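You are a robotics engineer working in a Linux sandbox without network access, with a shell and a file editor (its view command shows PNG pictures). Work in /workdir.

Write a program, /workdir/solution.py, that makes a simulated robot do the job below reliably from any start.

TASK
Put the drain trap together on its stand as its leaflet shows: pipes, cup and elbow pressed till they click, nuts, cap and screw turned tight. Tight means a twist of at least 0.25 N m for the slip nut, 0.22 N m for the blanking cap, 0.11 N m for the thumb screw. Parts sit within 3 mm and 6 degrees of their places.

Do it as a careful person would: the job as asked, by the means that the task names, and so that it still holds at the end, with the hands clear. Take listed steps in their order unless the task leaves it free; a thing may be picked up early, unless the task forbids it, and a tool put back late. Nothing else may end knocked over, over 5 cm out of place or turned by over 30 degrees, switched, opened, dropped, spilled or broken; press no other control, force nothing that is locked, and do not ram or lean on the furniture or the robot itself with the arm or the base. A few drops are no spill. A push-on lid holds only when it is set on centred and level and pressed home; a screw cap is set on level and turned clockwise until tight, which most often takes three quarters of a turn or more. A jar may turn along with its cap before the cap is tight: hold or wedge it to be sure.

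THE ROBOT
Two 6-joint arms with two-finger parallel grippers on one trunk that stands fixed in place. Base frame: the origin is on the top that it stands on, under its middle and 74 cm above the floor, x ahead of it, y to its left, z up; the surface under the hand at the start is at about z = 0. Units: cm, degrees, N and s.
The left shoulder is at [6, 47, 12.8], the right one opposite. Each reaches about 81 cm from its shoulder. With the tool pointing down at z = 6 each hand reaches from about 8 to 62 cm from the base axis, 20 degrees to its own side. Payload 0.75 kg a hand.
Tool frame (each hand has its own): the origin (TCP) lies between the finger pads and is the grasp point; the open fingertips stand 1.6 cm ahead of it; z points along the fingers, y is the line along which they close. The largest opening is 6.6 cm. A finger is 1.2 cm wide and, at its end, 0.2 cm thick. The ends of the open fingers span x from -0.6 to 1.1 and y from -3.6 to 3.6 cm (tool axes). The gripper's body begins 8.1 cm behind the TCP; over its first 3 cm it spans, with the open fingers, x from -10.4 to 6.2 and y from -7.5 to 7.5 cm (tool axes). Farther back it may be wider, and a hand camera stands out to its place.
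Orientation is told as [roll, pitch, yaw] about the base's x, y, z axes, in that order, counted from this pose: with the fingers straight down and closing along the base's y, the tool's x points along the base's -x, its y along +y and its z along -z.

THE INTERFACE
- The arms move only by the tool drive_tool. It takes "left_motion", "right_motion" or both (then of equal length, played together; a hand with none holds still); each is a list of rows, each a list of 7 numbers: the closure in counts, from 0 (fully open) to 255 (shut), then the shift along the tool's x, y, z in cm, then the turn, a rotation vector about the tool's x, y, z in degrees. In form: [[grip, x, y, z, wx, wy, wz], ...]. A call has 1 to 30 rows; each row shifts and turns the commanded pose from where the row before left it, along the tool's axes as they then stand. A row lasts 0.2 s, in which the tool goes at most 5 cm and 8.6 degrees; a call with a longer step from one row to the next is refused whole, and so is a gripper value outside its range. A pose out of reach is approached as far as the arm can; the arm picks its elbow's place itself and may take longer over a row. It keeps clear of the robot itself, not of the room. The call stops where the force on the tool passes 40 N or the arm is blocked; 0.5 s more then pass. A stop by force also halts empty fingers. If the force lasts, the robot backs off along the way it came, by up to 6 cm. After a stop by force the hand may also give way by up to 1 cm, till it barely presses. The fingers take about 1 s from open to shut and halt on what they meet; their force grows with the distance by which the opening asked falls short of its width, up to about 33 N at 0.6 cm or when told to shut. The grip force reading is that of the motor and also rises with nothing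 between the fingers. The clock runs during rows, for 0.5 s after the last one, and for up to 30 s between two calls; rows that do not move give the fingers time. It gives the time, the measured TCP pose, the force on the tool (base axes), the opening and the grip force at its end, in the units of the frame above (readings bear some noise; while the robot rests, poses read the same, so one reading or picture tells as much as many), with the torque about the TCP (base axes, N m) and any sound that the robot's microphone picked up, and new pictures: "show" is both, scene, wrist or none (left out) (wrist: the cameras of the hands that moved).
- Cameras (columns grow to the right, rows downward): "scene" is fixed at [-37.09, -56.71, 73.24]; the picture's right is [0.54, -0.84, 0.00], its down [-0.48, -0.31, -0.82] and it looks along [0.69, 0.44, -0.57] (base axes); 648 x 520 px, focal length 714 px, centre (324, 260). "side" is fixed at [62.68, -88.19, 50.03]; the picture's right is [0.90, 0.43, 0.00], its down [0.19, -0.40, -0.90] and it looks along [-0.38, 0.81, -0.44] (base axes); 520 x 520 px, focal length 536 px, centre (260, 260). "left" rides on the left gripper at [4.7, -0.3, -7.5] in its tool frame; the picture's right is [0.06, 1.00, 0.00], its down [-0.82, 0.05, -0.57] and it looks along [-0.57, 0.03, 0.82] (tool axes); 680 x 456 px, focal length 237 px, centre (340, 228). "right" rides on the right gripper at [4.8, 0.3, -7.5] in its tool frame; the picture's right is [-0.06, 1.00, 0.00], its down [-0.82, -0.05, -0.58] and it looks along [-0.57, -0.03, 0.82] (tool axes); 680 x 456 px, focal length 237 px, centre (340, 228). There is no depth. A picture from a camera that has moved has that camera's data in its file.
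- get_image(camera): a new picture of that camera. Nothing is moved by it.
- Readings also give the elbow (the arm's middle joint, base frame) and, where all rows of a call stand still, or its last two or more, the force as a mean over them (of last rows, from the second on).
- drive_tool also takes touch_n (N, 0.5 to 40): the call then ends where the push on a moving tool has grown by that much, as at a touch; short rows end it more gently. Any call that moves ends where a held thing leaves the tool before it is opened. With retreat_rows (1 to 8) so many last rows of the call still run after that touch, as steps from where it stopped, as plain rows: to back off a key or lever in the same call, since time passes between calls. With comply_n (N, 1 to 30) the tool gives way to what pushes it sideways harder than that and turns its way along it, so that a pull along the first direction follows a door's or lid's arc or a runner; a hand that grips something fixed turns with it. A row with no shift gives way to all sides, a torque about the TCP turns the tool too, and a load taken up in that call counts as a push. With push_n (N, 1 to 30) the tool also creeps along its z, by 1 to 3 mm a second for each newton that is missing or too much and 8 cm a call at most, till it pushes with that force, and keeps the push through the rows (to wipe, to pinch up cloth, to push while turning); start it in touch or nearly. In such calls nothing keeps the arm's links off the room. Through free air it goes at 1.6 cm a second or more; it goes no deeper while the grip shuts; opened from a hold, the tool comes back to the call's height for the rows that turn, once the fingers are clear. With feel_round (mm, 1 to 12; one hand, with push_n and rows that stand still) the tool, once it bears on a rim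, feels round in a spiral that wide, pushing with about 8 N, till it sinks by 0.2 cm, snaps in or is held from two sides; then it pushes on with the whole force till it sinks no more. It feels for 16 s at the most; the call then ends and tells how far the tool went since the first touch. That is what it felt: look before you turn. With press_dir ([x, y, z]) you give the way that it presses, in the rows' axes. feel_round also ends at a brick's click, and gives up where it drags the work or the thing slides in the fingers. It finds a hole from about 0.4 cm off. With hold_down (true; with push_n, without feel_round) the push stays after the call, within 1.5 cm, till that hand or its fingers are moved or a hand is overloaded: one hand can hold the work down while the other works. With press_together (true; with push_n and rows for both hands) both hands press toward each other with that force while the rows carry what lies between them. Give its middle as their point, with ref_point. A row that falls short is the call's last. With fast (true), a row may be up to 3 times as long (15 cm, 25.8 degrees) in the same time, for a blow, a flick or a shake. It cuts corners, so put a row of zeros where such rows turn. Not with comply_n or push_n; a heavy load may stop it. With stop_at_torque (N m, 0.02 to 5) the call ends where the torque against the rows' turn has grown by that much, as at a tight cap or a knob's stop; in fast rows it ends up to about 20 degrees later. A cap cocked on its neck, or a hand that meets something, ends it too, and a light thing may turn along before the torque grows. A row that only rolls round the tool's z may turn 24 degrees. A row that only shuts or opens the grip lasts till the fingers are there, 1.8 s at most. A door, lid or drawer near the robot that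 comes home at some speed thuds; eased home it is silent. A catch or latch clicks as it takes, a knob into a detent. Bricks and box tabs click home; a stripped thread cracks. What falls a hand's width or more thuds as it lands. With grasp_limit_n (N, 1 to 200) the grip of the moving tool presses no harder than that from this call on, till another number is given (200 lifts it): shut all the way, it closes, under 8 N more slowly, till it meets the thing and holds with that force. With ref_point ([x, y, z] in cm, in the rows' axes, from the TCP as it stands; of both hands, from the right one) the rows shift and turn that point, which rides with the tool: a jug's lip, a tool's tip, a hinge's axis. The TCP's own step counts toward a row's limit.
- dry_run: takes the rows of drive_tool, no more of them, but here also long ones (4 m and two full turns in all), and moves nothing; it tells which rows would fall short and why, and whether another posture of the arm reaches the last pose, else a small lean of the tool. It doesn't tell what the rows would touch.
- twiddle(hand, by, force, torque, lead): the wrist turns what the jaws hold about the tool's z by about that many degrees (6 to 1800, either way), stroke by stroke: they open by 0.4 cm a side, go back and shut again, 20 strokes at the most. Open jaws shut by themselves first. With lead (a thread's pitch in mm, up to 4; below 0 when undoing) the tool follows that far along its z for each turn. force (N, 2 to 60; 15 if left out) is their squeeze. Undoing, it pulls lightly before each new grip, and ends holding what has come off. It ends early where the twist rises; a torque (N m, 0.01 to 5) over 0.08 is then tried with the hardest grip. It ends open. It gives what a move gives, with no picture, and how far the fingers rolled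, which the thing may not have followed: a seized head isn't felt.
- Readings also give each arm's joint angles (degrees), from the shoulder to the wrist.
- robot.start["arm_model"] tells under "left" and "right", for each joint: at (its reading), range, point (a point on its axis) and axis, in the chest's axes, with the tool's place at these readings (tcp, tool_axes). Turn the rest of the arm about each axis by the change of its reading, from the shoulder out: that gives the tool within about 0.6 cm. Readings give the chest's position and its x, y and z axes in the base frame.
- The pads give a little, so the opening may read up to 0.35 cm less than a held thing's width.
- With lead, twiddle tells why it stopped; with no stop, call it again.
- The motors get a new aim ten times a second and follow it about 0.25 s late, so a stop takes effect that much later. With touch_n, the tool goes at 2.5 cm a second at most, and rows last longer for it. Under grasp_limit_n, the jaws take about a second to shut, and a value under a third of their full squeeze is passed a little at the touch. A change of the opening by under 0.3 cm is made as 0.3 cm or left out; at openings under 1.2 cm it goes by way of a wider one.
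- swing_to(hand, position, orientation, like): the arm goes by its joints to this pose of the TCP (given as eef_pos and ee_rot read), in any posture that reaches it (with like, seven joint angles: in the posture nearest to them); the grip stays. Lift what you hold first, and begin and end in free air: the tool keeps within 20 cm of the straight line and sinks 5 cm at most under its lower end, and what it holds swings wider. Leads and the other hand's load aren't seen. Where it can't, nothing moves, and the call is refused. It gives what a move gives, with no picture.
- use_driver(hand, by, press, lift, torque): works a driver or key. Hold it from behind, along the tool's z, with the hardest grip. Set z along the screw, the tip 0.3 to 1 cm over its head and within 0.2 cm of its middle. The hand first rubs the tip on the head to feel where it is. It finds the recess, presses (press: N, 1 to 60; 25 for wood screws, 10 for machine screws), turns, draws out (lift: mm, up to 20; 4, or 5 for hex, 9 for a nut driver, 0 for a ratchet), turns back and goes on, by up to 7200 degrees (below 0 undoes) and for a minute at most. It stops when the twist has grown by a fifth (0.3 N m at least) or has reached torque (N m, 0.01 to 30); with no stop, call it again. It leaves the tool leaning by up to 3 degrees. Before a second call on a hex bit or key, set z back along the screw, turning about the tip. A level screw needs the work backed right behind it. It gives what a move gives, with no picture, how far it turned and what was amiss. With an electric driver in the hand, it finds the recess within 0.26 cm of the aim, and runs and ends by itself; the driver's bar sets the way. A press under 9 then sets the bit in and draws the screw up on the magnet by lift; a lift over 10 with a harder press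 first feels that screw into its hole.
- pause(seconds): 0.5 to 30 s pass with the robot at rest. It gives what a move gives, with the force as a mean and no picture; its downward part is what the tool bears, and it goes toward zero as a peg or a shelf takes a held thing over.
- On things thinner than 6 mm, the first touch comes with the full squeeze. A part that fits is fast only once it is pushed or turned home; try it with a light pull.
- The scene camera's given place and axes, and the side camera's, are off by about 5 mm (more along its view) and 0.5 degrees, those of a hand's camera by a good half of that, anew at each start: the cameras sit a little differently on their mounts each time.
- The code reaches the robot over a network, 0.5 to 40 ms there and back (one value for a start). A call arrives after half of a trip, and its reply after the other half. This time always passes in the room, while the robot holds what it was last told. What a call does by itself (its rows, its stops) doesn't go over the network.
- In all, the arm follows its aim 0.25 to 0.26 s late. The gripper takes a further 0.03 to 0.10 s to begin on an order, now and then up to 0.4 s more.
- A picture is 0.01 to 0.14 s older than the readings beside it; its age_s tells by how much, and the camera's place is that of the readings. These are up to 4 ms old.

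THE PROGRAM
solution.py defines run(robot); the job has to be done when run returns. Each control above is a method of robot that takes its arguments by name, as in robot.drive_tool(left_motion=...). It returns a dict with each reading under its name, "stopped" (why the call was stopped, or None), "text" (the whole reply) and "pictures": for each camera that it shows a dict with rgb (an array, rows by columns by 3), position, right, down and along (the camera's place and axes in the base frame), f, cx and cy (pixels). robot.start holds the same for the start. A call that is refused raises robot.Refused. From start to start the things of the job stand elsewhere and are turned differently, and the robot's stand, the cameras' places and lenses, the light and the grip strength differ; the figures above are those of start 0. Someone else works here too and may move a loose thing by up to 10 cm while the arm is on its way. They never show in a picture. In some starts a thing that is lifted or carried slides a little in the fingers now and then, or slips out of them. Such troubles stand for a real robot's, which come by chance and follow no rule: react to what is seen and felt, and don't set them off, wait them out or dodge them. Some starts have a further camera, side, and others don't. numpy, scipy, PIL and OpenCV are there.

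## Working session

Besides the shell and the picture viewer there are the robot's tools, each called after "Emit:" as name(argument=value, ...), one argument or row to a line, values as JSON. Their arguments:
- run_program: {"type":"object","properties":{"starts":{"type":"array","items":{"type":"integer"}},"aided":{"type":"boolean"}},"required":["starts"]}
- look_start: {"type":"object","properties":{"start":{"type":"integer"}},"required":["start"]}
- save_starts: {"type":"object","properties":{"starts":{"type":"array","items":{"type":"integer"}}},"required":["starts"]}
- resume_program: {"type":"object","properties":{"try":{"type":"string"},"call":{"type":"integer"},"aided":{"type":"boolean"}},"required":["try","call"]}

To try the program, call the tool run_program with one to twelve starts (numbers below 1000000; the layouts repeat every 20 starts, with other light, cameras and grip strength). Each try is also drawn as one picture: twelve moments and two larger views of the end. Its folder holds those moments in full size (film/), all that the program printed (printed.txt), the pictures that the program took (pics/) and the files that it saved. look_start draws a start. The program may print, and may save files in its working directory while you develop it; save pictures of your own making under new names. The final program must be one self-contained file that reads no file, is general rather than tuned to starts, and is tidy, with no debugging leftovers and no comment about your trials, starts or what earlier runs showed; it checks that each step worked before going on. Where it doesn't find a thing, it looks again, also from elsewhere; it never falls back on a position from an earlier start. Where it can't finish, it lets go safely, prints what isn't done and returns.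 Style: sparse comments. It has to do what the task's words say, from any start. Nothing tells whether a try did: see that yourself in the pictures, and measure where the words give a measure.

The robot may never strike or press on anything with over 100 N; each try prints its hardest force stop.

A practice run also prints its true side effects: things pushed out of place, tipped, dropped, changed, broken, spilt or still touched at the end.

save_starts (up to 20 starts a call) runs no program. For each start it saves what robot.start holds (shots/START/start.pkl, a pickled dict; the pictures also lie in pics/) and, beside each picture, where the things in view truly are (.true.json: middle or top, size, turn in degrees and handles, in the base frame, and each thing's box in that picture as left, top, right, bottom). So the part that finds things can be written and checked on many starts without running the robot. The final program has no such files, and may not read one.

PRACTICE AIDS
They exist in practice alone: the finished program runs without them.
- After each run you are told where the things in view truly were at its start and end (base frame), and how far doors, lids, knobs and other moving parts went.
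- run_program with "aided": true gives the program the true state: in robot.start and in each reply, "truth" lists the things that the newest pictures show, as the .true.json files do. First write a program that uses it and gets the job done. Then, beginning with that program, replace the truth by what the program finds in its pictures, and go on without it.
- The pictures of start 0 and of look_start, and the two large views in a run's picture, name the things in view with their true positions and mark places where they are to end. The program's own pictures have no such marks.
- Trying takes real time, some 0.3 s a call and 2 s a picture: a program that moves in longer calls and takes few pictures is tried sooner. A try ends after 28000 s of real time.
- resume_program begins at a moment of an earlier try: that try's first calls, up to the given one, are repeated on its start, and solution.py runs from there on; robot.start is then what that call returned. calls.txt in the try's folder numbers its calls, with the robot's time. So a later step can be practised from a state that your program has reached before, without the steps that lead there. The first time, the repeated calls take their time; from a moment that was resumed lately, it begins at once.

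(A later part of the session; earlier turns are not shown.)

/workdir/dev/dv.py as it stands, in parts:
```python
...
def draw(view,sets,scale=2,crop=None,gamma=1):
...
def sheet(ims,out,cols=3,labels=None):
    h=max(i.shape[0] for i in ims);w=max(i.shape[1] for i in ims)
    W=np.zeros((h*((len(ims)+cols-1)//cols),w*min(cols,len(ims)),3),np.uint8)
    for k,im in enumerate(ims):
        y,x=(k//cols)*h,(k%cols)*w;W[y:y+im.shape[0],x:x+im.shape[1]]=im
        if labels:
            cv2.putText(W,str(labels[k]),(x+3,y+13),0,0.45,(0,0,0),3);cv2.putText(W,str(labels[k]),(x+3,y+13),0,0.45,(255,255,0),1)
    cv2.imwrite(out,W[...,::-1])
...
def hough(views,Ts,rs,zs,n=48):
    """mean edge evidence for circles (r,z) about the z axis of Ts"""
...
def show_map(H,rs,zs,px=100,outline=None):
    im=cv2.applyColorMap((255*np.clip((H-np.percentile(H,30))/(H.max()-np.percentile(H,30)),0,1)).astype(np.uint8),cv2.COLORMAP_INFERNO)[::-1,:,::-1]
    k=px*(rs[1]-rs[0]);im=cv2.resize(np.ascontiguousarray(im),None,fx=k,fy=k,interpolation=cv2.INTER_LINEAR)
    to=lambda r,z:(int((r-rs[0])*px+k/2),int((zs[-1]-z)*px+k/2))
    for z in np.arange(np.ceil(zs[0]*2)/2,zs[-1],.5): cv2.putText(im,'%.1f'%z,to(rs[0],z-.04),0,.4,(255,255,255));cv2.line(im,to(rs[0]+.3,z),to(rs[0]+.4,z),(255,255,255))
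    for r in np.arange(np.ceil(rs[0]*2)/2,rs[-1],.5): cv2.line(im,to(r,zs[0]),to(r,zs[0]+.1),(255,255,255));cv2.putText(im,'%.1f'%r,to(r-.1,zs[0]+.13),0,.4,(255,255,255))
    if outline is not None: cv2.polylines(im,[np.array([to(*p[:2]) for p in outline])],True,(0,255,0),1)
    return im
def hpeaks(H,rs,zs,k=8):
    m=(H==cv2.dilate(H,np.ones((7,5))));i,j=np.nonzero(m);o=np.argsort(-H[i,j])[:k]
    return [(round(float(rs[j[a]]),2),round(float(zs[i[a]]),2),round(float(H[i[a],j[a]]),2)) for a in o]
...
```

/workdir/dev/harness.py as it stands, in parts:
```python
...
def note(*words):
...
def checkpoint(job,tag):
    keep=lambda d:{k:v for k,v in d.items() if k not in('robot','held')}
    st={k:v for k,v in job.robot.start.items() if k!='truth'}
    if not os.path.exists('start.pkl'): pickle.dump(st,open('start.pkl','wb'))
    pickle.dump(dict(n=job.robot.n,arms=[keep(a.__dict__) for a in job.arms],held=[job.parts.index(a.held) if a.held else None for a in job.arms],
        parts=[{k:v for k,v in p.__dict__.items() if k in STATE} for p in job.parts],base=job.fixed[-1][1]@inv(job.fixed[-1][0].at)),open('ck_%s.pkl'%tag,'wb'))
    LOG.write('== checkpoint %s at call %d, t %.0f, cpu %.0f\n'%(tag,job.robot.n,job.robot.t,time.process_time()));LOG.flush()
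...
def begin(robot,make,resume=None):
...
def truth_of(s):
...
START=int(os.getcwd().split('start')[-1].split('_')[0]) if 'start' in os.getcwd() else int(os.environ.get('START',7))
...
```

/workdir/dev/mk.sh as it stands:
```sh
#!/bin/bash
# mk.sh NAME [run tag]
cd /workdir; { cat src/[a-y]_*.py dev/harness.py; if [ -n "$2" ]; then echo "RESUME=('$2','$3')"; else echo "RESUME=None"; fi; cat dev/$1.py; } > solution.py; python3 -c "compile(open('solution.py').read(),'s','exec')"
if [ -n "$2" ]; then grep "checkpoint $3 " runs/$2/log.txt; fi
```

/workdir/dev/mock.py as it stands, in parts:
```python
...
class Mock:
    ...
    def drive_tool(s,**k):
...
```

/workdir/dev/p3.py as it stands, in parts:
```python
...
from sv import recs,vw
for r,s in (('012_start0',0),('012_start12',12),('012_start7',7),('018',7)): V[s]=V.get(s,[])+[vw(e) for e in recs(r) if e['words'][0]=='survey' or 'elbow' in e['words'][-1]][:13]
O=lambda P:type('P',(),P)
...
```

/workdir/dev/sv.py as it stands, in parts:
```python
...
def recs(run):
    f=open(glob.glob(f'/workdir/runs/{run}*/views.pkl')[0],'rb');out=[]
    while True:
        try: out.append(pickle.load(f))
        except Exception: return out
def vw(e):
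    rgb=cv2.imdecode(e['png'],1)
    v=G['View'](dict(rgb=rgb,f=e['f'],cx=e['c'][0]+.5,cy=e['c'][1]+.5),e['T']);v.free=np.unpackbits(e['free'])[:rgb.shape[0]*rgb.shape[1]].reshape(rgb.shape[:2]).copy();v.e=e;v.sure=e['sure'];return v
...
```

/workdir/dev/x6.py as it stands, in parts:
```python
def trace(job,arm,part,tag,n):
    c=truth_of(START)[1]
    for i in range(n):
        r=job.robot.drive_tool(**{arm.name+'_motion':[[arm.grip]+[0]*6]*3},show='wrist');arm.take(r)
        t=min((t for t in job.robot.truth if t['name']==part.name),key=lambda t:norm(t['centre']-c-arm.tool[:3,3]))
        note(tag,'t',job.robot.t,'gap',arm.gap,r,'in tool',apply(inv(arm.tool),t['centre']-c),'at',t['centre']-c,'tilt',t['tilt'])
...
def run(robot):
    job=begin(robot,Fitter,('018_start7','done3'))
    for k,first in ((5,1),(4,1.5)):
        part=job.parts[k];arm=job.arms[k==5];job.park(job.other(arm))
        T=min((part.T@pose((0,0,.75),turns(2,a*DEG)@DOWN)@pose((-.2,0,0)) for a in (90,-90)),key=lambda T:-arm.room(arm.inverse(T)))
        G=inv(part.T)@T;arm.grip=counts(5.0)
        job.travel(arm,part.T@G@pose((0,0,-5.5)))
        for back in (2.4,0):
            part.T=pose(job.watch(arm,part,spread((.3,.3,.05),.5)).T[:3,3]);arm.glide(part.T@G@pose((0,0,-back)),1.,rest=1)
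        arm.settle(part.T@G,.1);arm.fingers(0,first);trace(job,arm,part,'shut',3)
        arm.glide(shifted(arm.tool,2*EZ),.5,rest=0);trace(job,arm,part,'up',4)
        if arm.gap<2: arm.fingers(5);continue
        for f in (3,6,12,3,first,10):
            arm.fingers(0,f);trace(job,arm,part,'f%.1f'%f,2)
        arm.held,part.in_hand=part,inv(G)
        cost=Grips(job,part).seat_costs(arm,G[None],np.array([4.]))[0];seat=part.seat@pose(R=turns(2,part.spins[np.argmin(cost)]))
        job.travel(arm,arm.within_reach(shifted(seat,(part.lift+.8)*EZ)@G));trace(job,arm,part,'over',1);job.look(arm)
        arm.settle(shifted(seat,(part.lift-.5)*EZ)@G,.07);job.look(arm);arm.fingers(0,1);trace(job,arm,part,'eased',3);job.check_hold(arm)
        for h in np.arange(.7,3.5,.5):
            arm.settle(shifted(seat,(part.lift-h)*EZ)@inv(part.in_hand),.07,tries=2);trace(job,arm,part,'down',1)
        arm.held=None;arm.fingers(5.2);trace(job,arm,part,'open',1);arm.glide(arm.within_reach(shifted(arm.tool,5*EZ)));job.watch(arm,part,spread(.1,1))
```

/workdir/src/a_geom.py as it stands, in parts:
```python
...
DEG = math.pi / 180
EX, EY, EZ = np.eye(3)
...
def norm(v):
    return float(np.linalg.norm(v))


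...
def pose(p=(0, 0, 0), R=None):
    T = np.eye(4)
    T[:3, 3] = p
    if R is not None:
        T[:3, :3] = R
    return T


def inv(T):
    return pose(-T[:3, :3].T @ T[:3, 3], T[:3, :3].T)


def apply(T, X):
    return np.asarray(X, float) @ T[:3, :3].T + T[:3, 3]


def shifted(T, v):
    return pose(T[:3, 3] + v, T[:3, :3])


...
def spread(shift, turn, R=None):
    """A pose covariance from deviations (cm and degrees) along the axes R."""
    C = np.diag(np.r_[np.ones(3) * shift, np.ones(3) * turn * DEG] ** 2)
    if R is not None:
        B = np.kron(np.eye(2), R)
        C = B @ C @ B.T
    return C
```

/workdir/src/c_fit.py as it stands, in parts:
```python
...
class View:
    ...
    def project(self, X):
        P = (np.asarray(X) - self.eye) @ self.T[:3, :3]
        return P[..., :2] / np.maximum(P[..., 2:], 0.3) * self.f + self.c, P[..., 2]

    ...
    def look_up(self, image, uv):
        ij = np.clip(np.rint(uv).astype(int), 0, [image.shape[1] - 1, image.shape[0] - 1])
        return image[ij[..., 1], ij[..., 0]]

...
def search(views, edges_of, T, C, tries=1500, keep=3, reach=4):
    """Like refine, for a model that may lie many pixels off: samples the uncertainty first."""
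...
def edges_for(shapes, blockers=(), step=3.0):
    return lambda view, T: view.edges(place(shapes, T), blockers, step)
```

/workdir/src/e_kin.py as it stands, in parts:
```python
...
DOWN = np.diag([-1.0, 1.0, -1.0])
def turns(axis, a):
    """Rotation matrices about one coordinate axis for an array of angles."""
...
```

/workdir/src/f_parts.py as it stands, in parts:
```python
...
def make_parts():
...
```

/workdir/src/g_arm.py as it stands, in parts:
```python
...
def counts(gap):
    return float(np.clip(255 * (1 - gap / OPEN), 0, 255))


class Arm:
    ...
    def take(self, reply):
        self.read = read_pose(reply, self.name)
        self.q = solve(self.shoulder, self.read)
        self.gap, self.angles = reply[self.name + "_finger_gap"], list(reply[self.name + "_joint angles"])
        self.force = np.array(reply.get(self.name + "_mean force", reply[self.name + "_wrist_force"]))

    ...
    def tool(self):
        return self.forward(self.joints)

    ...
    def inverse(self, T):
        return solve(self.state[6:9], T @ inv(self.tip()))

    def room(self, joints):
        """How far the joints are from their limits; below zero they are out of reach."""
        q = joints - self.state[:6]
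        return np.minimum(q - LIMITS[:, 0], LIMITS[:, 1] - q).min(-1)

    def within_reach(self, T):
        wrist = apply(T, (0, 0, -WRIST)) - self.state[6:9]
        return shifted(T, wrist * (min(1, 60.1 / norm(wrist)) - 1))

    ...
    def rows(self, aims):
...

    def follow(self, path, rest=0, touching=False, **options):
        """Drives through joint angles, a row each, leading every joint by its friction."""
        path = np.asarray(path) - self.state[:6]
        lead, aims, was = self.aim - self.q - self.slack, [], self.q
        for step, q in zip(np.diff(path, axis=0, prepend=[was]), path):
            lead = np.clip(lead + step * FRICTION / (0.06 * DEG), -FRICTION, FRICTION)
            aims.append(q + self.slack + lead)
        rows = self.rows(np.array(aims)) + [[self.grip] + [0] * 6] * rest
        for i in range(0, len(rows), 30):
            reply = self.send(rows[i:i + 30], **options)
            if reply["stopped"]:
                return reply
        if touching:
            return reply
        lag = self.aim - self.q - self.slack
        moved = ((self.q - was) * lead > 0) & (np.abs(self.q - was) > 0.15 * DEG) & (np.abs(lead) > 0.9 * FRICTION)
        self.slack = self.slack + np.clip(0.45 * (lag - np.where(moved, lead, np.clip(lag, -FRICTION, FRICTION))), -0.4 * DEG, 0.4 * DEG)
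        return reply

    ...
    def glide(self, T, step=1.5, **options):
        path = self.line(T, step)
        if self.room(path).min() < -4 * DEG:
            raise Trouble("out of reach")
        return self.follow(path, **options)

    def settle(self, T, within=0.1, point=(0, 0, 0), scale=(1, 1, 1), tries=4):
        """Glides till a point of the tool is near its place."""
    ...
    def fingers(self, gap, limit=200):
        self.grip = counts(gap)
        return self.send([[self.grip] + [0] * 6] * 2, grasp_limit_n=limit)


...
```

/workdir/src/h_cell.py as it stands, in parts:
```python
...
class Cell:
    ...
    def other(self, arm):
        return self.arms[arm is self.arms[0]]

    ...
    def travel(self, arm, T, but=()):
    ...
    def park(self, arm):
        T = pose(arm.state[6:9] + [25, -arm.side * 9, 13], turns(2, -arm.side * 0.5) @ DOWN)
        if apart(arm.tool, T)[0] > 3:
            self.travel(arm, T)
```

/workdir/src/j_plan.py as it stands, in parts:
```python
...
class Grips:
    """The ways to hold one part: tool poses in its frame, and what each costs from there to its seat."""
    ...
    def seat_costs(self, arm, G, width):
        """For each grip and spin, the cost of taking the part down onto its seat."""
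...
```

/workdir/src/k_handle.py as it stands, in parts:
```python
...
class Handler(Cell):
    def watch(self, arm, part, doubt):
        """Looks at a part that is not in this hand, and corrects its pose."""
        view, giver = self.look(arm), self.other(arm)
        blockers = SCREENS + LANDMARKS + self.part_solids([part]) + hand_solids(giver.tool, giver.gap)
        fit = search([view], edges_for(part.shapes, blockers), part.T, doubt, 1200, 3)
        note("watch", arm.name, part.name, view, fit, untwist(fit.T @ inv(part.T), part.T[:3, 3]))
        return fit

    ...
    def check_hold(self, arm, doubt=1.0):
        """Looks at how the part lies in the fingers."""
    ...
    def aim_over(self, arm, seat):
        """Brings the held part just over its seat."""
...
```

Emit:
resume_program(
  try="018_start7",
  call=286,
  aided=true,
)

```text
start 7: the program ran to its end; ended at 456 s after 38 calls; force stops 0; side effects: none; picture: runs/020_start7/film.png
truly, at the start (base frame, cm): pipe seal middle [28.8, 22.5, 2.1], turned -90.0 degrees; pipe seal middle [28.8, -33.5, 2.1], turned -90.0 degrees; branch washer middle [28.8, -25.5, 2.0], turned -90.0 degrees; waste gasket middle [28.8, 14.5, 2.0], turned -90.0 degrees; waste flange middle [43.3, -4.4, 1.7], turned -171.0 degrees; strainer dome middle [44.8, -18.3, 2.8], turned 19.0 degrees; long pipe middle [53.3, 6.4, 2.4], turned -180.0 degrees; short pipe middle [43.8, 4.1, 2.4], turned 128.0 degrees; slip nut middle [33.2, 31.7, 1.0], turned -68.0 degrees; slip nut middle [42.3, -34.3, 1.9], turned 93.0 degrees; outlet elbow middle [53.8, -34.3, 1.7], turned -81.0 degrees; blanking cap middle [53.2, -25.6, 1.0], turned -178.0 degrees; waste cup middle [48.1, 19.3, 3.0], turned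 -54.0 degrees; thumb screw middle [53.0, -10.6, 0.9], turned 35.0 degrees; trap stand middle [32.3, -5.5, 5.9], turned -90.0 degrees; trap parts board middle [37.3, -5.5, 1.1], turned -90.0 degrees
truly, at the end (base frame, cm): pipe seal middle [28.8, 22.4, 2.1], turned -90.0 degrees; pipe seal middle [28.8, -33.5, 2.1], turned -90.0 degrees; waste gasket middle [28.8, 14.5, 2.0], turned -90.0 degrees; waste flange middle [43.3, -4.4, 1.7], turned -171.0 degrees; strainer dome middle [44.8, -18.3, 2.8], turned 19.0 degrees; long pipe middle [32.3, -4.5, 13.0], turned -74.0 degrees; short pipe middle [32.3, -13.0, 12.0], turned -105.0 degrees; slip nut middle [33.2, 31.7, 1.0], turned -68.0 degrees; slip nut middle [42.3, -34.3, 1.9], turned 93.0 degrees; outlet elbow middle [53.8, -34.3, 1.7], turned -81.0 degrees; blanking cap middle [32.3, 3.0, 9.4], turned -86.0 degrees; waste cup middle [48.1, 19.3, 3.0], turned -54.0 degrees; thumb screw middle [53.0, -10.6, 0.9], turned 35.0 degrees; trap stand middle [32.3, -5.5, 5.9], turned -90.0 degrees; trap parts board middle [37.3, -5.5, 1.1], turned -90.0 degrees; yellow t-shirt middle [36.9, -60.7, 3.7], its own corners (two of the hem, then the upper outer ends) [[37.3, -68.6, 0.6], [36.5, -61.4, 0.6], [46.7, -55.8, 0.6], [29.2, -66.2, 0.6]], the middle of its top edge [39.2, -52.3, 1.0], 21% lying open
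```

```bash
cd /workdir && grep -v "'show'" runs/020*/log.txt | cut -c1-200
```

```text
#290 watch right pipe seal sure 0.72 score 0.76 n152 [-0.04 -0.03 -0.  ] [ 0.2  0.  -0. ]
#292 watch right pipe seal sure 0.82 score 0.73 n173 [ 0.    0.01 -0.  ] [ 0.2 -0.  -0. ]
#295 shut t 417.20 gap 3.47 F 0.1 1.7 in tool [ 0.17 -0.12  0.69] at [ -3.5 -28.    2.1] tilt 0
#296 shut t 418.40 gap 3.47 F 0.2 1.3 in tool [ 0.17 -0.12  0.68] at [ -3.5 -28.    2.1] tilt 0
#297 shut t 419.50 gap 3.47 F 0.1 1.9 in tool [ 0.17 -0.12  0.68] at [ -3.5 -28.    2.1] tilt 0
   #298 t422 drive_tool : stopped in row 6 (right hand): the held thing left the tool
#299 up t 422.80 gap 0.00 F 0.1 0.0 in tool [ 0.21 -0.09  2.89] at [ -3.5 -28.    2.1] tilt 0
#300 up t 423.90 gap 0.00 F 0.2 0.1 in tool [ 0.21 -0.09  2.89] at [ -3.5 -28.    2.1] tilt 0
#301 up t 425.00 gap 0.00 F 0.1 0.0 in tool [ 0.21 -0.09  2.89] at [ -3.5 -28.    2.1] tilt 0
#302 up t 426.10 gap 0.00 F 0.1 0.1 in tool [ 0.21 -0.09  2.89] at [ -3.5 -28.    2.1] tilt 0
#307 watch left pipe seal sure 0.80 score 0.74 n163 [-0.06  0.03 -0.03] [ 0. -0.  0.]
#309 watch left pipe seal sure 0.85 score 0.70 n178 [ 0.   -0.01 -0.02] [-0.   0.1 -0. ]
#316 shut t 445.60 gap 3.47 F 2.1 0.0 in tool [0.24 0.05 0.81] at [-3.5 28.   2.1] tilt 1
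#317 shut t 446.70 gap 3.43 F 1.2 0.0 in tool [0.26 0.06 0.73] at [-3.5 28.   2.2] tilt 2
#318 shut t 447.80 gap 3.43 F 1.3 0.0 in tool [0.19 0.07 0.73] at [-3.5 27.9  2.2] tilt 2
   #319 t450 drive_tool : stopped in row 6 (left hand): the held thing left the tool
#320 up t 451.20 gap 0.00 F 1.3 0.0 in tool [0.18 0.03 2.87] at [-3.5 27.9  2.1] tilt 0
#321 up t 452.40 gap 0.00 F 1.4 0.1 in tool [0.19 0.04 2.87] at [-3.5 27.9  2.1] tilt 0
#322 up t 453.50 gap 0.00 F 1.7 0.1 in tool [0.19 0.04 2.87] at [-3.5 27.9  2.1] tilt 0
#323 up t 454.60 gap 0.00 F 1.6 0.0 in tool [0.19 0.04 2.87] at [-3.5 27.9  2.1] tilt 0
```

```bash
cd /workdir && python3 - <<'E'
s=open('src/g_arm.py').read()
s=s.replace("def follow(self, path, rest=0, touching=False, **options):","def follow(self, path, rest=0, touching=False, then=None, **options):")
s=s.replace("""        rows = self.rows(np.array(aims)) + [[self.grip] + [0] * 6] * rest
""","""        rows = self.rows(np.array(aims))
        self.grip = self.grip if then is None else counts(then)
        rows += [[self.grip] + [0] * 6] * rest
""")
open('src/g_arm.py','w').write(s)
s=open('dev/x6.py').read()
a=s.index("        arm.settle(part.T@G,.1)");b=s.index("        arm.held,part.in_hand")
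s=s[:a]+"""        arm.settle(part.T@G,.1);arm.fingers(first);trace(job,arm,part,'shut',1)
        arm.glide(shifted(arm.tool,1.3*EZ),.5,rest=2,then=0,grasp_limit_n=4);trace(job,arm,part,'up',4)
        if arm.gap<1: arm.fingers(5);continue
        for f in (8,16):
            arm.fingers(0,f);trace(job,arm,part,'f%.1f'%f,2)
"""+s[b:]
s=s.replace("((5,1),(4,1.5))","((5,3.8),(4,3.85))").replace("arm.fingers(0,1);trace(job,arm,part,'eased',3);job.check_hold(arm)","job.check_hold(arm);arm.settle(shifted(seat,(part.lift-.7)*EZ)@inv(part.in_hand),.07);checkpoint(job,'over%d'%k);trace(job,arm,part,'over',1);arm.fingers(3.8);trace(job,arm,part,'eased',1)")
s=s.replace("np.arange(.7,3.5,.5)","np.arange(1.4,3.5,.7)")
open('dev/x6.py','w').write(s)
E
dev/mk.sh x6 018_start7 done3
```

```text
== checkpoint done3 at call 286, t 401, cpu 2
```

Emit:
resume_program(
  try="018_start7",
  call=286,
  aided=true,
)

```text
start 7: the program ran to its end; ended at 452 s after 31 calls; force stops 0; side effects: none; picture: runs/021_start7/film.png
truly, at the start (base frame, cm): pipe seal middle [28.8, 22.5, 2.1], turned -90.0 degrees; pipe seal middle [28.8, -33.5, 2.1], turned -90.0 degrees; branch washer middle [28.8, -25.5, 2.0], turned -90.0 degrees; waste gasket middle [28.8, 14.5, 2.0], turned -90.0 degrees; waste flange middle [43.3, -4.4, 1.7], turned -171.0 degrees; strainer dome middle [44.8, -18.3, 2.8], turned 19.0 degrees; long pipe middle [53.3, 6.4, 2.4], turned -180.0 degrees; short pipe middle [43.8, 4.1, 2.4], turned 128.0 degrees; slip nut middle [33.2, 31.7, 1.0], turned -68.0 degrees; slip nut middle [42.3, -34.3, 1.9], turned 93.0 degrees; outlet elbow middle [53.8, -34.3, 1.7], turned -81.0 degrees; blanking cap middle [53.2, -25.6, 1.0], turned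 -178.0 degrees; waste cup middle [48.1, 19.3, 3.0], turned -54.0 degrees; thumb screw middle [53.0, -10.6, 0.9], turned 35.0 degrees; trap stand middle [32.3, -5.5, 5.9], turned -90.0 degrees; trap parts board middle [37.3, -5.5, 1.1], turned -90.0 degrees
truly, at the end (base frame, cm): pipe seal middle [28.7, 22.5, 2.1], turned -90.0 degrees; pipe seal middle [28.8, -33.5, 2.1], turned -90.0 degrees; waste gasket middle [28.8, 14.5, 2.0], turned -90.0 degrees; waste flange middle [43.3, -4.4, 1.7], turned -171.0 degrees; strainer dome middle [44.8, -18.3, 2.8], turned 20.0 degrees; long pipe middle [32.3, -4.5, 13.0], turned -74.0 degrees; short pipe middle [32.3, -13.0, 12.0], turned -105.0 degrees; slip nut middle [33.2, 31.7, 1.0], turned -68.0 degrees; slip nut middle [42.3, -34.3, 1.9], turned 93.0 degrees; outlet elbow middle [53.8, -34.3, 1.7], turned -81.0 degrees; blanking cap middle [32.3, 3.0, 9.4], turned -86.0 degrees; waste cup middle [48.1, 19.3, 3.0], turned -54.0 degrees; thumb screw middle [53.0, -10.6, 0.9], turned 35.0 degrees; trap stand middle [32.3, -5.5, 5.9], turned -90.0 degrees; trap parts board middle [37.3, -5.5, 1.1], turned -90.0 degrees; yellow t-shirt middle [36.9, -60.7, 3.7], its own corners (two of the hem, then the upper outer ends) [[37.3, -68.6, 0.6], [36.5, -61.4, 0.6], [46.7, -55.8, 0.6], [29.2, -66.2, 0.6]], the middle of its top edge [39.2, -52.3, 1.0], 21% lying open
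```

```bash
cd /workdir && grep -v "'show'" runs/021*/log.txt | cut -c1-200
```

```text
#290 watch right pipe seal sure 0.72 score 0.76 n152 [-0.04 -0.03  0.  ] [0.2 0.  0. ]
#292 watch right pipe seal sure 0.82 score 0.73 n172 [0.01 0.   0.  ] [ 0.2  0.  -0. ]
#295 shut t 416.40 gap 3.83 F 0.0 0.1 in tool [ 0.18 -0.12  0.72] at [ -3.5 -28.    2.1] tilt 0
#297 up t 421.70 gap 0.00 F 0.0 25.6 in tool [0.24 0.01 2.32] at [ -3.5 -28.    2.1] tilt 0
#298 up t 422.80 gap 0.00 F 0.1 25.9 in tool [0.25 0.02 2.34] at [ -3.5 -28.    2.1] tilt 0
#299 up t 423.90 gap 0.00 F 0.1 26.2 in tool [0.29 0.04 2.34] at [ -3.5 -28.    2.1] tilt 0
#300 up t 425.00 gap 0.00 F 0.1 26.3 in tool [0.3  0.04 2.36] at [ -3.5 -28.    2.1] tilt 0
#304 watch left pipe seal sure 0.79 score 0.74 n162 [-0.06  0.01 -0.04] [ 0.  -0.1 -0. ]
#306 watch left pipe seal sure 0.84 score 0.67 n178 [0.01 0.   0.02] [-0.1  0.  -0. ]
#311 shut t 442.00 gap 3.91 F 0.4 0.2 in tool [0.22 0.05 0.84] at [-3.5 28.   2.1] tilt 0
#313 up t 447.40 gap 0.00 F 3.6 0.2 in tool [ 0.29 -0.08  2.33] at [-3.6 28.   2.1] tilt 0
#314 up t 448.50 gap 0.00 F 3.3 0.0 in tool [ 0.34 -0.08  2.36] at [-3.6 28.   2.1] tilt 0
#315 up t 449.60 gap 0.00 F 2.8 0.0 in tool [ 0.35 -0.09  2.38] at [-3.6 28.   2.1] tilt 0
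#316 up t 450.80 gap 0.00 F 2.8 0.0 in tool [ 0.36 -0.1   2.4 ] at [-3.6 28.   2.1] tilt 0
```

```bash
cd /workdir && cat > dev/x7.py <<'E'

def trace(job,arm,part,n):
    c=truth_of(START)[1];out=[]
    for i in range(n):
        r=job.robot.drive_tool(**{arm.name+'_motion':[[arm.grip]+[0]*6]*3},show='wrist');arm.take(r)
        t=min((t for t in job.robot.truth if t['name']==part.name),key=lambda t:norm(t['centre']-c-arm.tool[:3,3]))
        out.append('[g%.2f F%.1f in%.2f z%.1f t%d]'%(arm.gap,r[arm.name+'_finger_force'],apply(inv(arm.tool),t['centre']-c)[2],t['centre'][2],t['tilt']))
    return ' '.join(out)
@guarded
def run(robot):
    job=begin(robot,Fitter,('018_start7','done3'))
    for k in (5,4):
        part=job.parts[k];arm=job.arms[k==5];job.park(job.other(arm))
        T=min((part.T@pose((0,0,.8),turns(2,a*DEG)@DOWN)@pose((-.3,0,0)) for a in (90,-90)),key=lambda T:-arm.room(arm.inverse(T)))
        G=inv(part.T)@T;arm.grip=counts(4.7)
        job.travel(arm,part.T@G@pose((0,0,-5.5)))
        for back in (2.4,0):
            part.T=pose(job.watch(arm,part,spread((.3,.3,.05),.5)).T[:3,3]);arm.glide(part.T@G@pose((0,0,-back)),1.,rest=1)
        for gap in (3.78,3.72,3.66,3.6,3.54):
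            arm.settle(part.T@G,.1);arm.fingers(gap);a=trace(job,arm,part,1)
            arm.glide(shifted(arm.tool,.9*EZ),.5,rest=1);b=trace(job,arm,part,4)
            note(gap,a,'up',b);arm.glide(shifted(part.T@G,.2*EZ),.5,rest=1);arm.fingers(4.7)
        arm.glide(shifted(arm.tool,5*EZ))
E
dev/mk.sh x7 018_start7 done3
```

```text
== checkpoint done3 at call 286, t 401, cpu 2
```

Emit:
resume_program(
  try="018_start7",
  call=286,
  aided=true,
)

```text
start 7: the program ran to its end; ended at 553 s after 120 calls; force stops 0; side effects: none; picture: runs/022_start7/film.png
truly, at the start (base frame, cm): pipe seal middle [28.8, 22.5, 2.1], turned -90.0 degrees; pipe seal middle [28.8, -33.5, 2.1], turned -90.0 degrees; branch washer middle [28.8, -25.5, 2.0], turned -90.0 degrees; waste gasket middle [28.8, 14.5, 2.0], turned -90.0 degrees; waste flange middle [43.3, -4.4, 1.7], turned -171.0 degrees; strainer dome middle [44.8, -18.3, 2.8], turned 19.0 degrees; long pipe middle [53.3, 6.4, 2.4], turned -180.0 degrees; short pipe middle [43.8, 4.1, 2.4], turned 128.0 degrees; slip nut middle [33.2, 31.7, 1.0], turned -68.0 degrees; slip nut middle [42.3, -34.3, 1.9], turned 93.0 degrees; outlet elbow middle [53.8, -34.3, 1.7], turned -81.0 degrees; blanking cap middle [53.2, -25.6, 1.0], turned -178.0 degrees; waste cup middle [48.1, 19.3, 3.0], turned -54.0 degrees; thumb screw middle [53.0, -10.6, 0.9], turned 35.0 degrees; trap stand middle [32.3, -5.5, 5.9], turned -90.0 degrees; trap parts board middle [37.3, -5.5, 1.1], turned -90.0 degrees
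truly, at the end (base frame, cm): pipe seal middle [28.4, 22.3, 2.1], turned -94.0 degrees; pipe seal middle [29.4, -33.5, 2.1], turned -92.0 degrees; waste gasket middle [28.8, 14.5, 2.0], turned -90.0 degrees; waste flange middle [43.3, -4.4, 1.7], turned -171.0 degrees; strainer dome middle [44.8, -18.3, 2.8], turned 19.0 degrees; long pipe middle [32.3, -4.5, 13.0], turned -74.0 degrees; short pipe middle [32.3, -13.0, 12.0], turned -105.0 degrees; slip nut middle [33.2, 31.7, 1.0], turned -68.0 degrees; slip nut middle [42.3, -34.3, 1.9], turned 93.0 degrees; outlet elbow middle [53.8, -34.3, 1.7], turned -81.0 degrees; blanking cap middle [32.3, 3.0, 9.4], turned -86.0 degrees; waste cup middle [48.1, 19.3, 3.0], turned -54.0 degrees; thumb screw middle [53.0, -10.6, 0.9], turned 35.0 degrees; trap stand middle [32.3, -5.5, 5.9], turned -90.0 degrees; trap parts board middle [37.3, -5.5, 1.1], turned -90.0 degrees; yellow t-shirt middle [36.9, -60.7, 3.7], its own corners (two of the hem, then the upper outer ends) [[37.3, -68.6, 0.6], [36.5, -61.4, 0.6], [46.7, -55.8, 0.6], [29.2, -66.2, 0.6]], the middle of its top edge [39.2, -52.3, 1.0], 21% lying open
```

```bash
cd /workdir && grep -v "'show'" runs/022*/log.txt | cut -c1-250
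```

```text
#290 watch right pipe seal sure 0.71 score 0.76 n152 [-0.04 -0.03 -0.  ] [0.2 0.  0. ]
#292 watch right pipe seal sure 0.83 score 0.72 n172 [ 0.01 -0.01  0.01] [0.3 0.  0. ]
#300 3.78 [g3.76 F0.4 in0.83 z2.1 t0] up [g3.77 F1.1 in1.11 z2.9 t0] [g3.77 F1.4 in1.17 z2.9 t0] [g3.77 F0.7 in1.80 z2.3 t0] [g3.74 F0.0 in2.02 z2.1 t0]
#310 3.72 [g3.76 F0.6 in0.80 z2.1 t0] up [g3.72 F0.0 in1.86 z2.1 t5] [g3.72 F0.0 in1.88 z2.1 t5] [g3.72 F0.2 in1.90 z2.1 t5] [g3.72 F0.1 in1.91 z2.1 t6]
#319 3.66 [g3.66 F0.2 in0.05 z2.9 t88] up [g3.64 F0.1 in1.57 z2.2 t15] [g3.64 F0.1 in1.70 z2.1 t12] [g3.64 F0.0 in1.72 z2.1 t11] [g3.64 F0.0 in1.75 z2.1 t10]
#331 3.60 [g3.57 F0.2 in0.12 z2.9 t78] up [g3.55 F0.0 in1.68 z2.1 t10] [g3.55 F0.0 in1.73 z2.1 t9] [g3.55 F0.2 in1.76 z2.1 t7] [g3.55 F0.0 in1.78 z2.1 t6]
#340 3.54 [g3.59 F1.1 in0.10 z2.9 t87] up [g3.55 F0.0 in1.64 z2.1 t13] [g3.55 F0.1 in1.76 z2.1 t11] [g3.55 F0.0 in1.79 z2.1 t10] [g3.55 F0.2 in1.82 z2.1 t9]
#346 watch left pipe seal sure 0.77 score 0.73 n160 [-0.06  0.   -0.04] [ 0.1 -0.1 -0. ]
#348 watch left pipe seal sure 0.84 score 0.67 n179 [0.01 0.01 0.02] [-0.1 -0.  -0. ]
#358 3.78 [g3.81 F1.3 in0.89 z2.1 t0] up [g3.77 F0.1 in1.81 z2.1 t2] [g3.79 F0.1 in1.85 z2.1 t2] [g3.77 F0.0 in1.89 z2.1 t0] [g3.77 F0.2 in1.93 z2.1 t0]
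#368 3.72 [g3.71 F0.5 in0.68 z2.1 t0] up [g3.69 F0.0 in1.59 z2.1 t0] [g3.71 F0.3 in1.62 z2.1 t0] [g3.71 F0.5 in1.66 z2.1 t0] [g3.71 F0.3 in1.68 z2.1 t0]
#381 3.66 [g3.67 F0.4 in0.67 z2.1 t0] up [g3.67 F1.0 in1.58 z2.1 t2] [g3.67 F0.4 in1.63 z2.1 t0] [g3.69 F1.7 in1.67 z2.1 t0] [g3.69 F1.6 in1.72 z2.1 t0]
#391 3.60 [g3.59 F1.1 in0.64 z2.1 t0] up [g3.60 F0.5 in1.56 z2.1 t0] [g3.59 F1.2 in1.59 z2.1 t1] [g3.60 F0.9 in1.63 z2.1 t1] [g3.60 F0.5 in1.67 z2.1 t2]
#403 3.54 [g3.43 F3.7 in0.85 z2.1 t0] up [g3.57 F0.1 in1.97 z2.1 t0] [g3.57 F0.0 in1.99 z2.1 t0] [g3.57 F0.1 in2.01 z2.1 t0] [g3.57 F0.1 in2.02 z2.1 t0]
```

```bash
cd /workdir && python3 - <<'E'
import sys;sys.path.insert(0,'dev')
from sv import *
globals().update(G)
parts=make_parts();ims=[]
for k,runs in ((5,('017','018','019','012_start7','012_start0','012_start12')),(10,('017','018','012_start7','012_start0','012_start12')),(0,('012_start7','012_start0','012_start12'))):
    p=parts[k];vs=[];Ts=[]
    for r in runs:
        for e in recs(r):
            v=vw(e);uv,d=v.project(p.T[:3,3])
            if d>3 and norm(v.eye-p.T[:3,3])<26 and 60<uv[0]<620 and 40<uv[1]<400 and v.look_up(v.free,uv):
                f=search([v],edges_for(p.shapes),p.T,spread((.3,.3,.1),.3),500,2)
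                if f.score>.55: vs.append(v);Ts.append(f.T@pose((0,0,-p.T[2,3])))
    rs=np.arange(.3,3.2,.02);zs=np.arange(.8,2.7,.02)
    H=hough(vs,Ts,rs,zs);print(p.name,len(vs),hpeaks(H,rs,zs,10));ims.append(show_map(H,rs,zs,150))
    ims.append(cv2.resize(draw(vs[0],[],4,np.r_[vs[0].project(p.T[:3,3])[0]-55,vs[0].project(p.T[:3,3])[0]+55],.8),(285,285)))
sheet(ims[::2]+ims[1::2],'v/a.png',3)
E
```

```text
pipe seal 9 [(1.66, 2.4, 1.38), (2.06, 2.36, 1.32), (1.44, 2.08, 1.24), (1.6, 2.14, 0.89), (2.02, 1.9, 0.65), (1.96, 1.7, 0.57), (1.94, 1.56, 0.56), (2.12, 1.32, 0.46), (2.06, 1.06, 0.45), (1.92, 1.98, 0.43)]Traceback (most recent call last):
  File "<stdin>", line 15, in <module>
  File "/workdir/dev/dv.py", line 15, in draw
    x0,y0,x1,y1=crop or (0,0,im.shape[1],im.shape[0])
                ^^^^^^^^^^^^^^^^^^^^^^^^^^^^^^^^^^^^^
ValueError: The truth value of an array with more than one element is ambiguous. Use a.any() or a.all()
```

View /workdir/v/a.png

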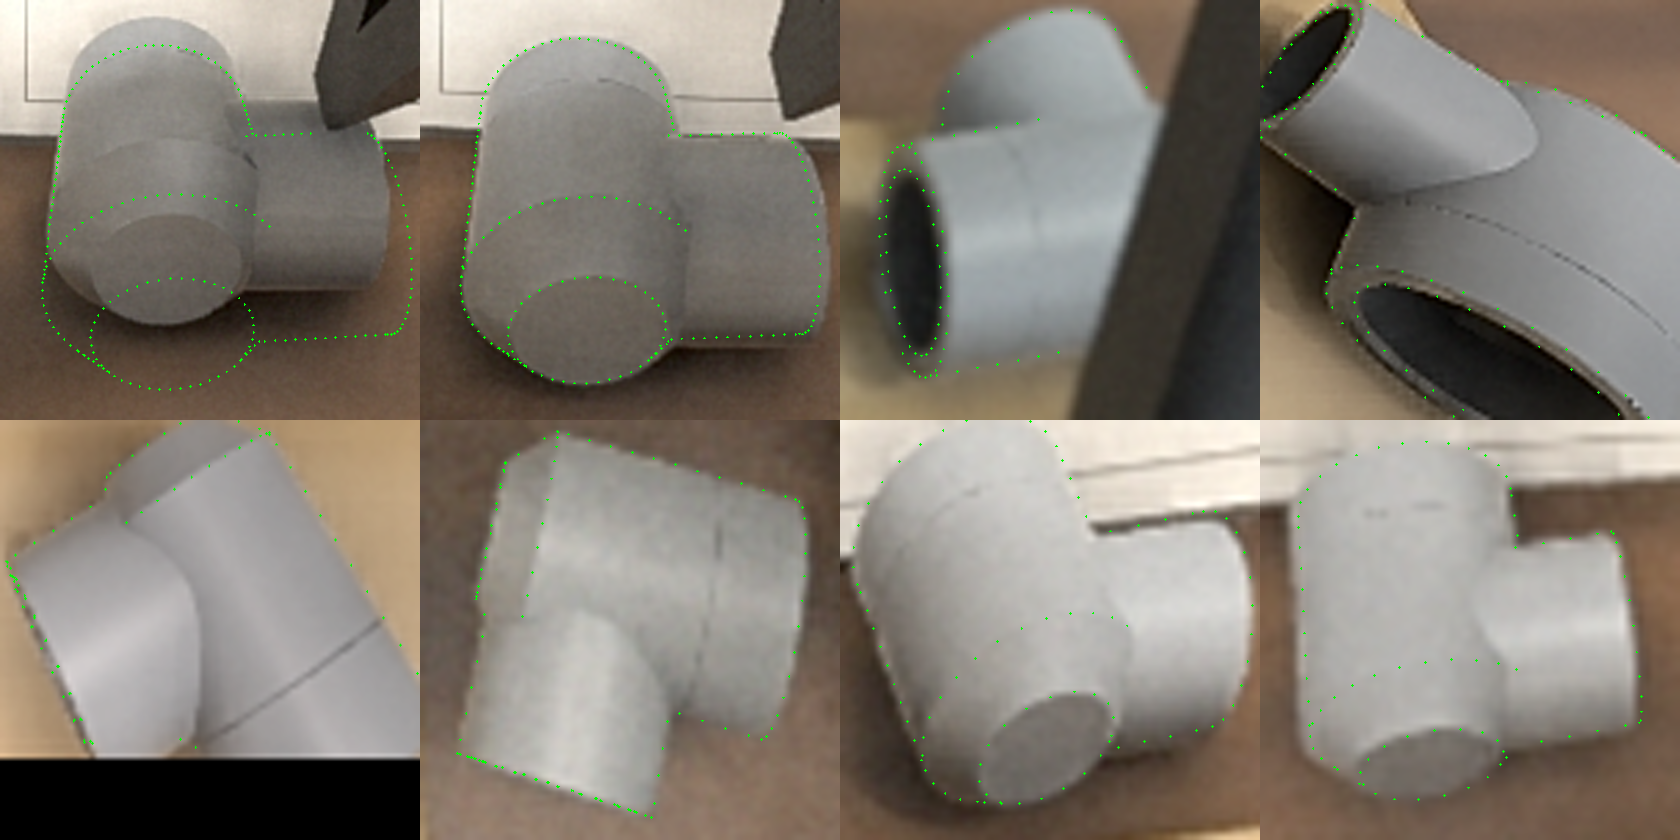

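```bash
cd /workdir && python3 - <<'E'
import sys;sys.path.insert(0,'dev')
from sv import *
globals().update(G)
parts=make_parts();ims=[]
for k,runs in ((10,('017','018','012_start7','012_start0','012_start12')),(0,('012_start7','012_start0','012_start12'))):
    p=parts[k];vs=[];Ts=[]
    for r in runs:
        for e in recs(r):
            v=vw(e);uv,d=v.project(p.T[:3,3])
            if d>3 and norm(v.eye-p.T[:3,3])<26 and 60<uv[0]<620 and 40<uv[1]<400 and v.look_up(v.free,uv):
                f=search([v],edges_for(p.shapes),p.T,spread((.3,.3,.1),.3),500,2)
                if f.score>.55: vs.append(v);Ts.append(f.T@pose((0,0,-p.T[2,3])))
    rs=np.arange(.3,3.2,.02);zs=np.arange(.8,2.7,.02)
    H=hough(vs,Ts,rs,zs);print(p.name,len(vs),hpeaks(H,rs,zs,7))
E
cat > dev/x6.py <<'E'

def trace(job,arm,part,tag,n=1):
    c=truth_of(START)[1]
    for i in range(n):
        r=job.robot.drive_tool(**{arm.name+'_motion':[[arm.grip]+[0]*6]*3},show='wrist');arm.take(r)
        t=min((t for t in job.robot.truth if t['name']==part.name),key=lambda t:norm(t['centre']-c-arm.tool[:3,3]))
        note(tag,'gap',arm.gap,r,'tool',arm.tool[:3,3],'F',arm.force,'in tool',apply(inv(arm.tool),t['centre']-c),'at',t['centre']-c,'tilt',t['tilt'])
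@guarded
def run(robot):
    job=begin(robot,Fitter,('018_start7','done3'))
    for k in (5,4):
        part=job.parts[k];arm=job.arms[k==5];job.park(job.other(arm))
        Gs=[pose(R=turns(2,a*DEG))@pose((0,s*1.85,1.55),DOWN)@pose((-.33,0,0)) for a in (90,-90) for s in (1,-1)]
        G=max(Gs,key=lambda G:min(arm.room(arm.inverse(part.T@G)),arm.room(arm.inverse(shifted(part.seat,part.lift*EZ)@G))))
        arm.grip=counts(1.7);job.travel(arm,part.T@G@pose((0,0,-5.5)))
        for back in (2.4,.7):
            part.T=pose(job.watch(arm,part,spread((.3,.3,.05),.5)).T[:3,3]);arm.glide(part.T@G@pose((0,0,-back)),1.,rest=1)
        arm.settle(part.T@G@pose((0,0,-.5)),.1);trace(job,arm,part,'above')
        arm.glide(part.T@G@pose((0,0,.2)),.3,rest=2,touching=True);trace(job,arm,part,'down')
        arm.fingers(0);trace(job,arm,part,'shut')
        arm.glide(shifted(arm.tool,3*EZ),.5,rest=1);trace(job,arm,part,'up',3)
        if arm.gap<.08: arm.fingers(5);continue
        arm.held,part.in_hand=part,inv(G);job.check_hold(arm)
        cost=Grips(job,part).seat_costs(arm,G[None],np.array([.4]))[0];seat=part.seat@pose(R=turns(2,part.spins[np.argmin(cost)]))
        job.aim_over(arm,seat);trace(job,arm,part,'over');checkpoint(job,'over%d'%k)
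        arm.settle(shifted(seat,(part.lift-1.0)*EZ)@inv(part.in_hand),.07,tries=2);trace(job,arm,part,'down');job.check_hold(arm)
        arm.held=None;arm.fingers(1.3);trace(job,arm,part,'open',2);arm.glide(arm.within_reach(shifted(arm.tool,3*EZ)));part.T=part.seat;job.watch(arm,part,spread(.1,1))
E
dev/mk.sh x6 018_start7 done3
```

```text
waste gasket 14 [(2.86, 2.24, 1.35), (1.92, 2.12, 1.11), (2.12, 2.0, 0.71), (2.2, 2.24, 0.61), (2.08, 2.34, 0.57), (2.28, 1.94, 0.48), (2.24, 1.22, 0.38)]
branch washer 6 [(0.48, 2.08, 1.45), (1.28, 2.22, 1.2), (0.72, 2.14, 1.18), (0.6, 1.78, 0.63), (0.56, 2.42, 0.63), (0.62, 2.38, 0.61), (1.46, 1.82, 0.44)]
== checkpoint done3 at call 286, t 401, cpu 2
```

Emit:
resume_program(
  try="018_start7",
  call=286,
  aided=true,
)

```text
start 7: the program ran to its end; ended at 474 s after 54 calls; force stops 0; side effects: tp seal0 is still touched; tp seal0 does not stay where it was left; picture: runs/023_start7/film.png
truly, at the start (base frame, cm): pipe seal middle [28.8, 22.5, 2.1], turned -90.0 degrees; pipe seal middle [28.8, -33.5, 2.1], turned -90.0 degrees; branch washer middle [28.8, -25.5, 2.0], turned -90.0 degrees; waste gasket middle [28.8, 14.5, 2.0], turned -90.0 degrees; waste flange middle [43.3, -4.4, 1.7], turned -171.0 degrees; strainer dome middle [44.8, -18.3, 2.8], turned 19.0 degrees; long pipe middle [53.3, 6.4, 2.4], turned -180.0 degrees; short pipe middle [43.8, 4.1, 2.4], turned 128.0 degrees; slip nut middle [33.2, 31.7, 1.0], turned -68.0 degrees; slip nut middle [42.3, -34.3, 1.9], turned 93.0 degrees; outlet elbow middle [53.8, -34.3, 1.7], turned -81.0 degrees; blanking cap middle [53.2, -25.6, 1.0], turned -178.0 degrees; waste cup middle [48.1, 19.3, 3.0], turned -54.0 degrees;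 thumb screw middle [53.0, -10.6, 0.9], turned 35.0 degrees; trap stand middle [32.3, -5.5, 5.9], turned -90.0 degrees; trap parts board middle [37.3, -5.5, 1.1], turned -90.0 degrees
truly, at the end (base frame, cm): pipe seal middle [31.6, -2.7, 18.0], turned -95.0 degrees; pipe seal middle [32.4, -13.0, 13.6], turned -83.0 degrees; waste gasket middle [28.8, 14.5, 2.0], turned -90.0 degrees; waste flange middle [43.3, -4.4, 1.7], turned -171.0 degrees; strainer dome middle [44.8, -18.3, 2.8], turned 19.0 degrees; long pipe middle [32.3, -4.5, 13.0], turned -74.0 degrees; short pipe middle [32.3, -13.0, 12.0], turned -105.0 degrees; slip nut middle [33.2, 31.7, 1.0], turned -68.0 degrees; slip nut middle [42.3, -34.3, 1.9], turned 93.0 degrees; outlet elbow middle [53.8, -34.3, 1.7], turned -81.0 degrees; blanking cap middle [32.3, 3.0, 9.4], turned -86.0 degrees; waste cup middle [48.1, 19.3, 3.0], turned -54.0 degrees; thumb screw middle [53.0, -10.6, 0.9], turned 35.0 degrees; trap stand middle [32.3, -5.5, 5.9], turned -90.0 degrees; trap parts board middle [37.3, -5.5, 1.1], turned -90.0 degrees; yellow t-shirt middle [36.9, -60.7, 3.7], its own corners (two of the hem, then the upper outer ends) [[37.3, -68.6, 0.6], [36.5, -61.4, 0.6], [46.7, -55.8, 0.6], [29.2, -66.2, 0.6]], the middle of its top edge [39.2, -52.3, 1.0], 21% lying open
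<run_path>.Trouble: out of reach
```

```bash
cd /workdir && grep -v "'show'" runs/023*/log.txt | cut -c1-250
```

```text
#290 watch right pipe seal sure 0.73 score 0.76 n136 [-0.04 -0.02  0.  ] [0.2 0.1 0. ]
#292 watch right pipe seal sure 0.76 score 0.70 n121 [ 0.01 -0.01  0.01] [0.2 0.  0. ]
#295 above gap 1.72 F 0.0 0.1 tool [ -1.72 -27.71   4.12] F [0.7  0.23 3.7 ] in tool [0.29 1.79 2.02] at [ -3.5 -28.    2.1] tilt 0
#297 down gap 1.75 F 0.0 0.5 tool [ -1.62 -27.69   3.65] F [-0.61 -0.11 15.31] in tool [0.3  1.89 1.55] at [ -3.5 -28.    2.1] tilt 0
#299 shut gap 0.32 F 0.1 32.9 tool [ -1.83 -27.63   3.68] F [-4.42 -0.6  14.27] in tool [0.35 1.67 1.58] at [ -3.5 -28.    2.1] tilt 1
#301 up gap 0.31 F 0.1 32.7 tool [ -1.76 -27.65   6.79] F [ 0.47  0.56 -5.33] in tool [0.43 1.64 1.5 ] at [ -3.4 -28.1   5.3] tilt 1
#302 up gap 0.31 F 0.0 32.9 tool [ -1.74 -27.62   6.85] F [ 0.73  0.6  -4.93] in tool [0.36 1.66 1.56] at [ -3.4 -28.    5.3] tilt 1
#303 up gap 0.31 F 0.1 32.9 tool [ -1.72 -27.6    6.88] F [ 0.96  0.77 -4.64] in tool [0.38 1.69 1.58] at [ -3.4 -28.    5.3] tilt 1
#304 hold right pipe seal sure 0.68 score 0.58 n80 [-0.   -0.04  0.03] [-0.8 -3.3 -0. ]
#306 hold right pipe seal sure 0.61 score 0.53 n81 [0.01 0.   0.01] [-0.2 -0.8 -0. ]
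#310 hold right pipe seal sure 0.57 score 0.48 n82 [ 0.01 -0.    0.01] [-0.2 -2.  -0. ]
#312 over gap 0.31 F 0.1 33.5 tool [ 1.78 -6.9  17.29] F [-5.17 -8.05 -3.21] in tool [0.43 1.62 1.61] at [ 0.2 -7.5 15.7] tilt 6
== checkpoint over5 at call 312, t 437, cpu 1
#315 down gap 0.31 F 0.0 32.9 tool [ 1.73 -6.96 16.94] F [5.57 7.69 2.01] in tool [0.37 1.67 1.56] at [ 0.1 -7.5 15.4] tilt 6
#316 hold right pipe seal sure 0.60 score 0.50 n82 [ 0.01 -0.01 -0.06] [-0.6 -1.9 -0.1]
#318 open gap 1.31 F 0.0 0.0 tool [ 1.74 -6.93 16.97] F [3.83 5.72 1.43] in tool [0.21 1.71 3.38] at [ 0.1 -7.5 13.6] tilt 21
#319 open gap 1.31 F 0.1 0.1 tool [ 1.74 -6.93 16.98] F [4.11 5.55 1.18] in tool [0.21 1.71 3.39] at [ 0.1 -7.5 13.6] tilt 21
#321 watch right pipe seal sure 0.59 score 0.54 n58 [-0.06  0.21  0.04] [-0.1  0.  -0. ]
#324 watch left pipe seal sure 0.00 score 0.75 n138 [-0.01  0.06  0.  ] [ 0.2 -0.  -0. ]
#326 watch left pipe seal sure 0.00 score 0.69 n122 [-0.01 -0.02 -0.02] [ 0.2 -0.  -0. ]
#329 above gap 1.68 F 0.2 0.0 tool [-5.44 28.34  4.06] F [ 0.15 -1.13  3.39] in tool [ 0.34 -1.95  1.96] at [-3.5 28.   2.1] tilt 0
#331 down gap 1.62 F 0.1 0.0 tool [-5.38 28.34  3.58] F [-0.55 -1.37 16.53] in tool [ 0.33 -1.87  1.48] at [-3.5 28.   2.1] tilt 0
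#333 shut gap 0.34 F 32.7 0.0 tool [-5.17 28.39  3.58] F [ 1.44  0.27 11.77] in tool [ 0.49 -1.86  1.5 ] at [-3.3 27.9  2.1] tilt 2
#335 up gap 0.32 F 33.1 0.0 tool [-5.24 28.41  6.63] F [-0.11 -0.28 -5.  ] in tool [ 0.49 -1.83  1.45] at [-3.4 27.9  5.2] tilt 2
#336 up gap 0.32 F 33.2 0.1 tool [-5.23 28.39  6.66] F [ 0.77 -1.17 -4.5 ] in tool [ 0.57 -1.82  1.49] at [-3.4 27.8  5.2] tilt 2
#337 up gap 0.32 F 33.2 0.0 tool [-5.23 28.39  6.72] F [ 0.53 -0.99 -4.31] in tool [ 0.56 -1.92  1.54] at [-3.3 27.8  5.2] tilt 2
#338 hold left pipe seal sure 0.00 score 0.57 n81 [ 0.04  0.03 -0.02] [ 0.5 -3.9  0. ]
#340 hold left pipe seal sure 0.46 score 0.58 n82 [0.03 0.01 0.  ] [ 0.3 -1.1  0. ]
Traceback (most recent call last):
  File "solution.py", line 1488, in run
    try: f(robot)
         ~^^^^^^^
  File "solution.py", line 1516, in run
    job.aim_over(arm,seat);trace(job,arm,part,'over');checkpoint(job,'over%d'%k)
    ~~~~~~~~~~~~^^^^^^^^^^
  File "solution.py", line 1283, in aim_over
    arm.settle(shifted(seat, height * EZ) @ inv(part.in_hand), 0.07, apply(part.in_hand, (0, 0, -part.half)), (1, 1, 0.3))
    ~~~~~~~~~~^^^^^^^^^^^^^^^^^^^^^^^^^^^^^^^^^^^^^^^^^^^^^^^^^^^^^^^^^^^^^^^^^^^^^^^^^^^^^^^^^^^^^^^^^^^^^^^^^^^^^^^^^^^^
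  File "solution.py", line 856, in settle
    self.glide(T, rest=1)
    ~~~~~~~~~~^^^^^^^^^^^
  File "solution.py", line 847, in glide
    raise Trouble("out of reach")
<run_path>.Trouble: out of reach
```

```bash
cd /workdir && python3 - <<'E'
import sys;sys.path.insert(0,'dev')
from sv import *
R=[e for e in recs('023') if e['n'] in(304,310,316,321)]
ims=[draw(vw(e),[],3,(250,60,450,250),.8) for e in R]
sheet(ims,'v/s.png',2,[e['n'] for e in R])
E
```

```text
(no output)
```

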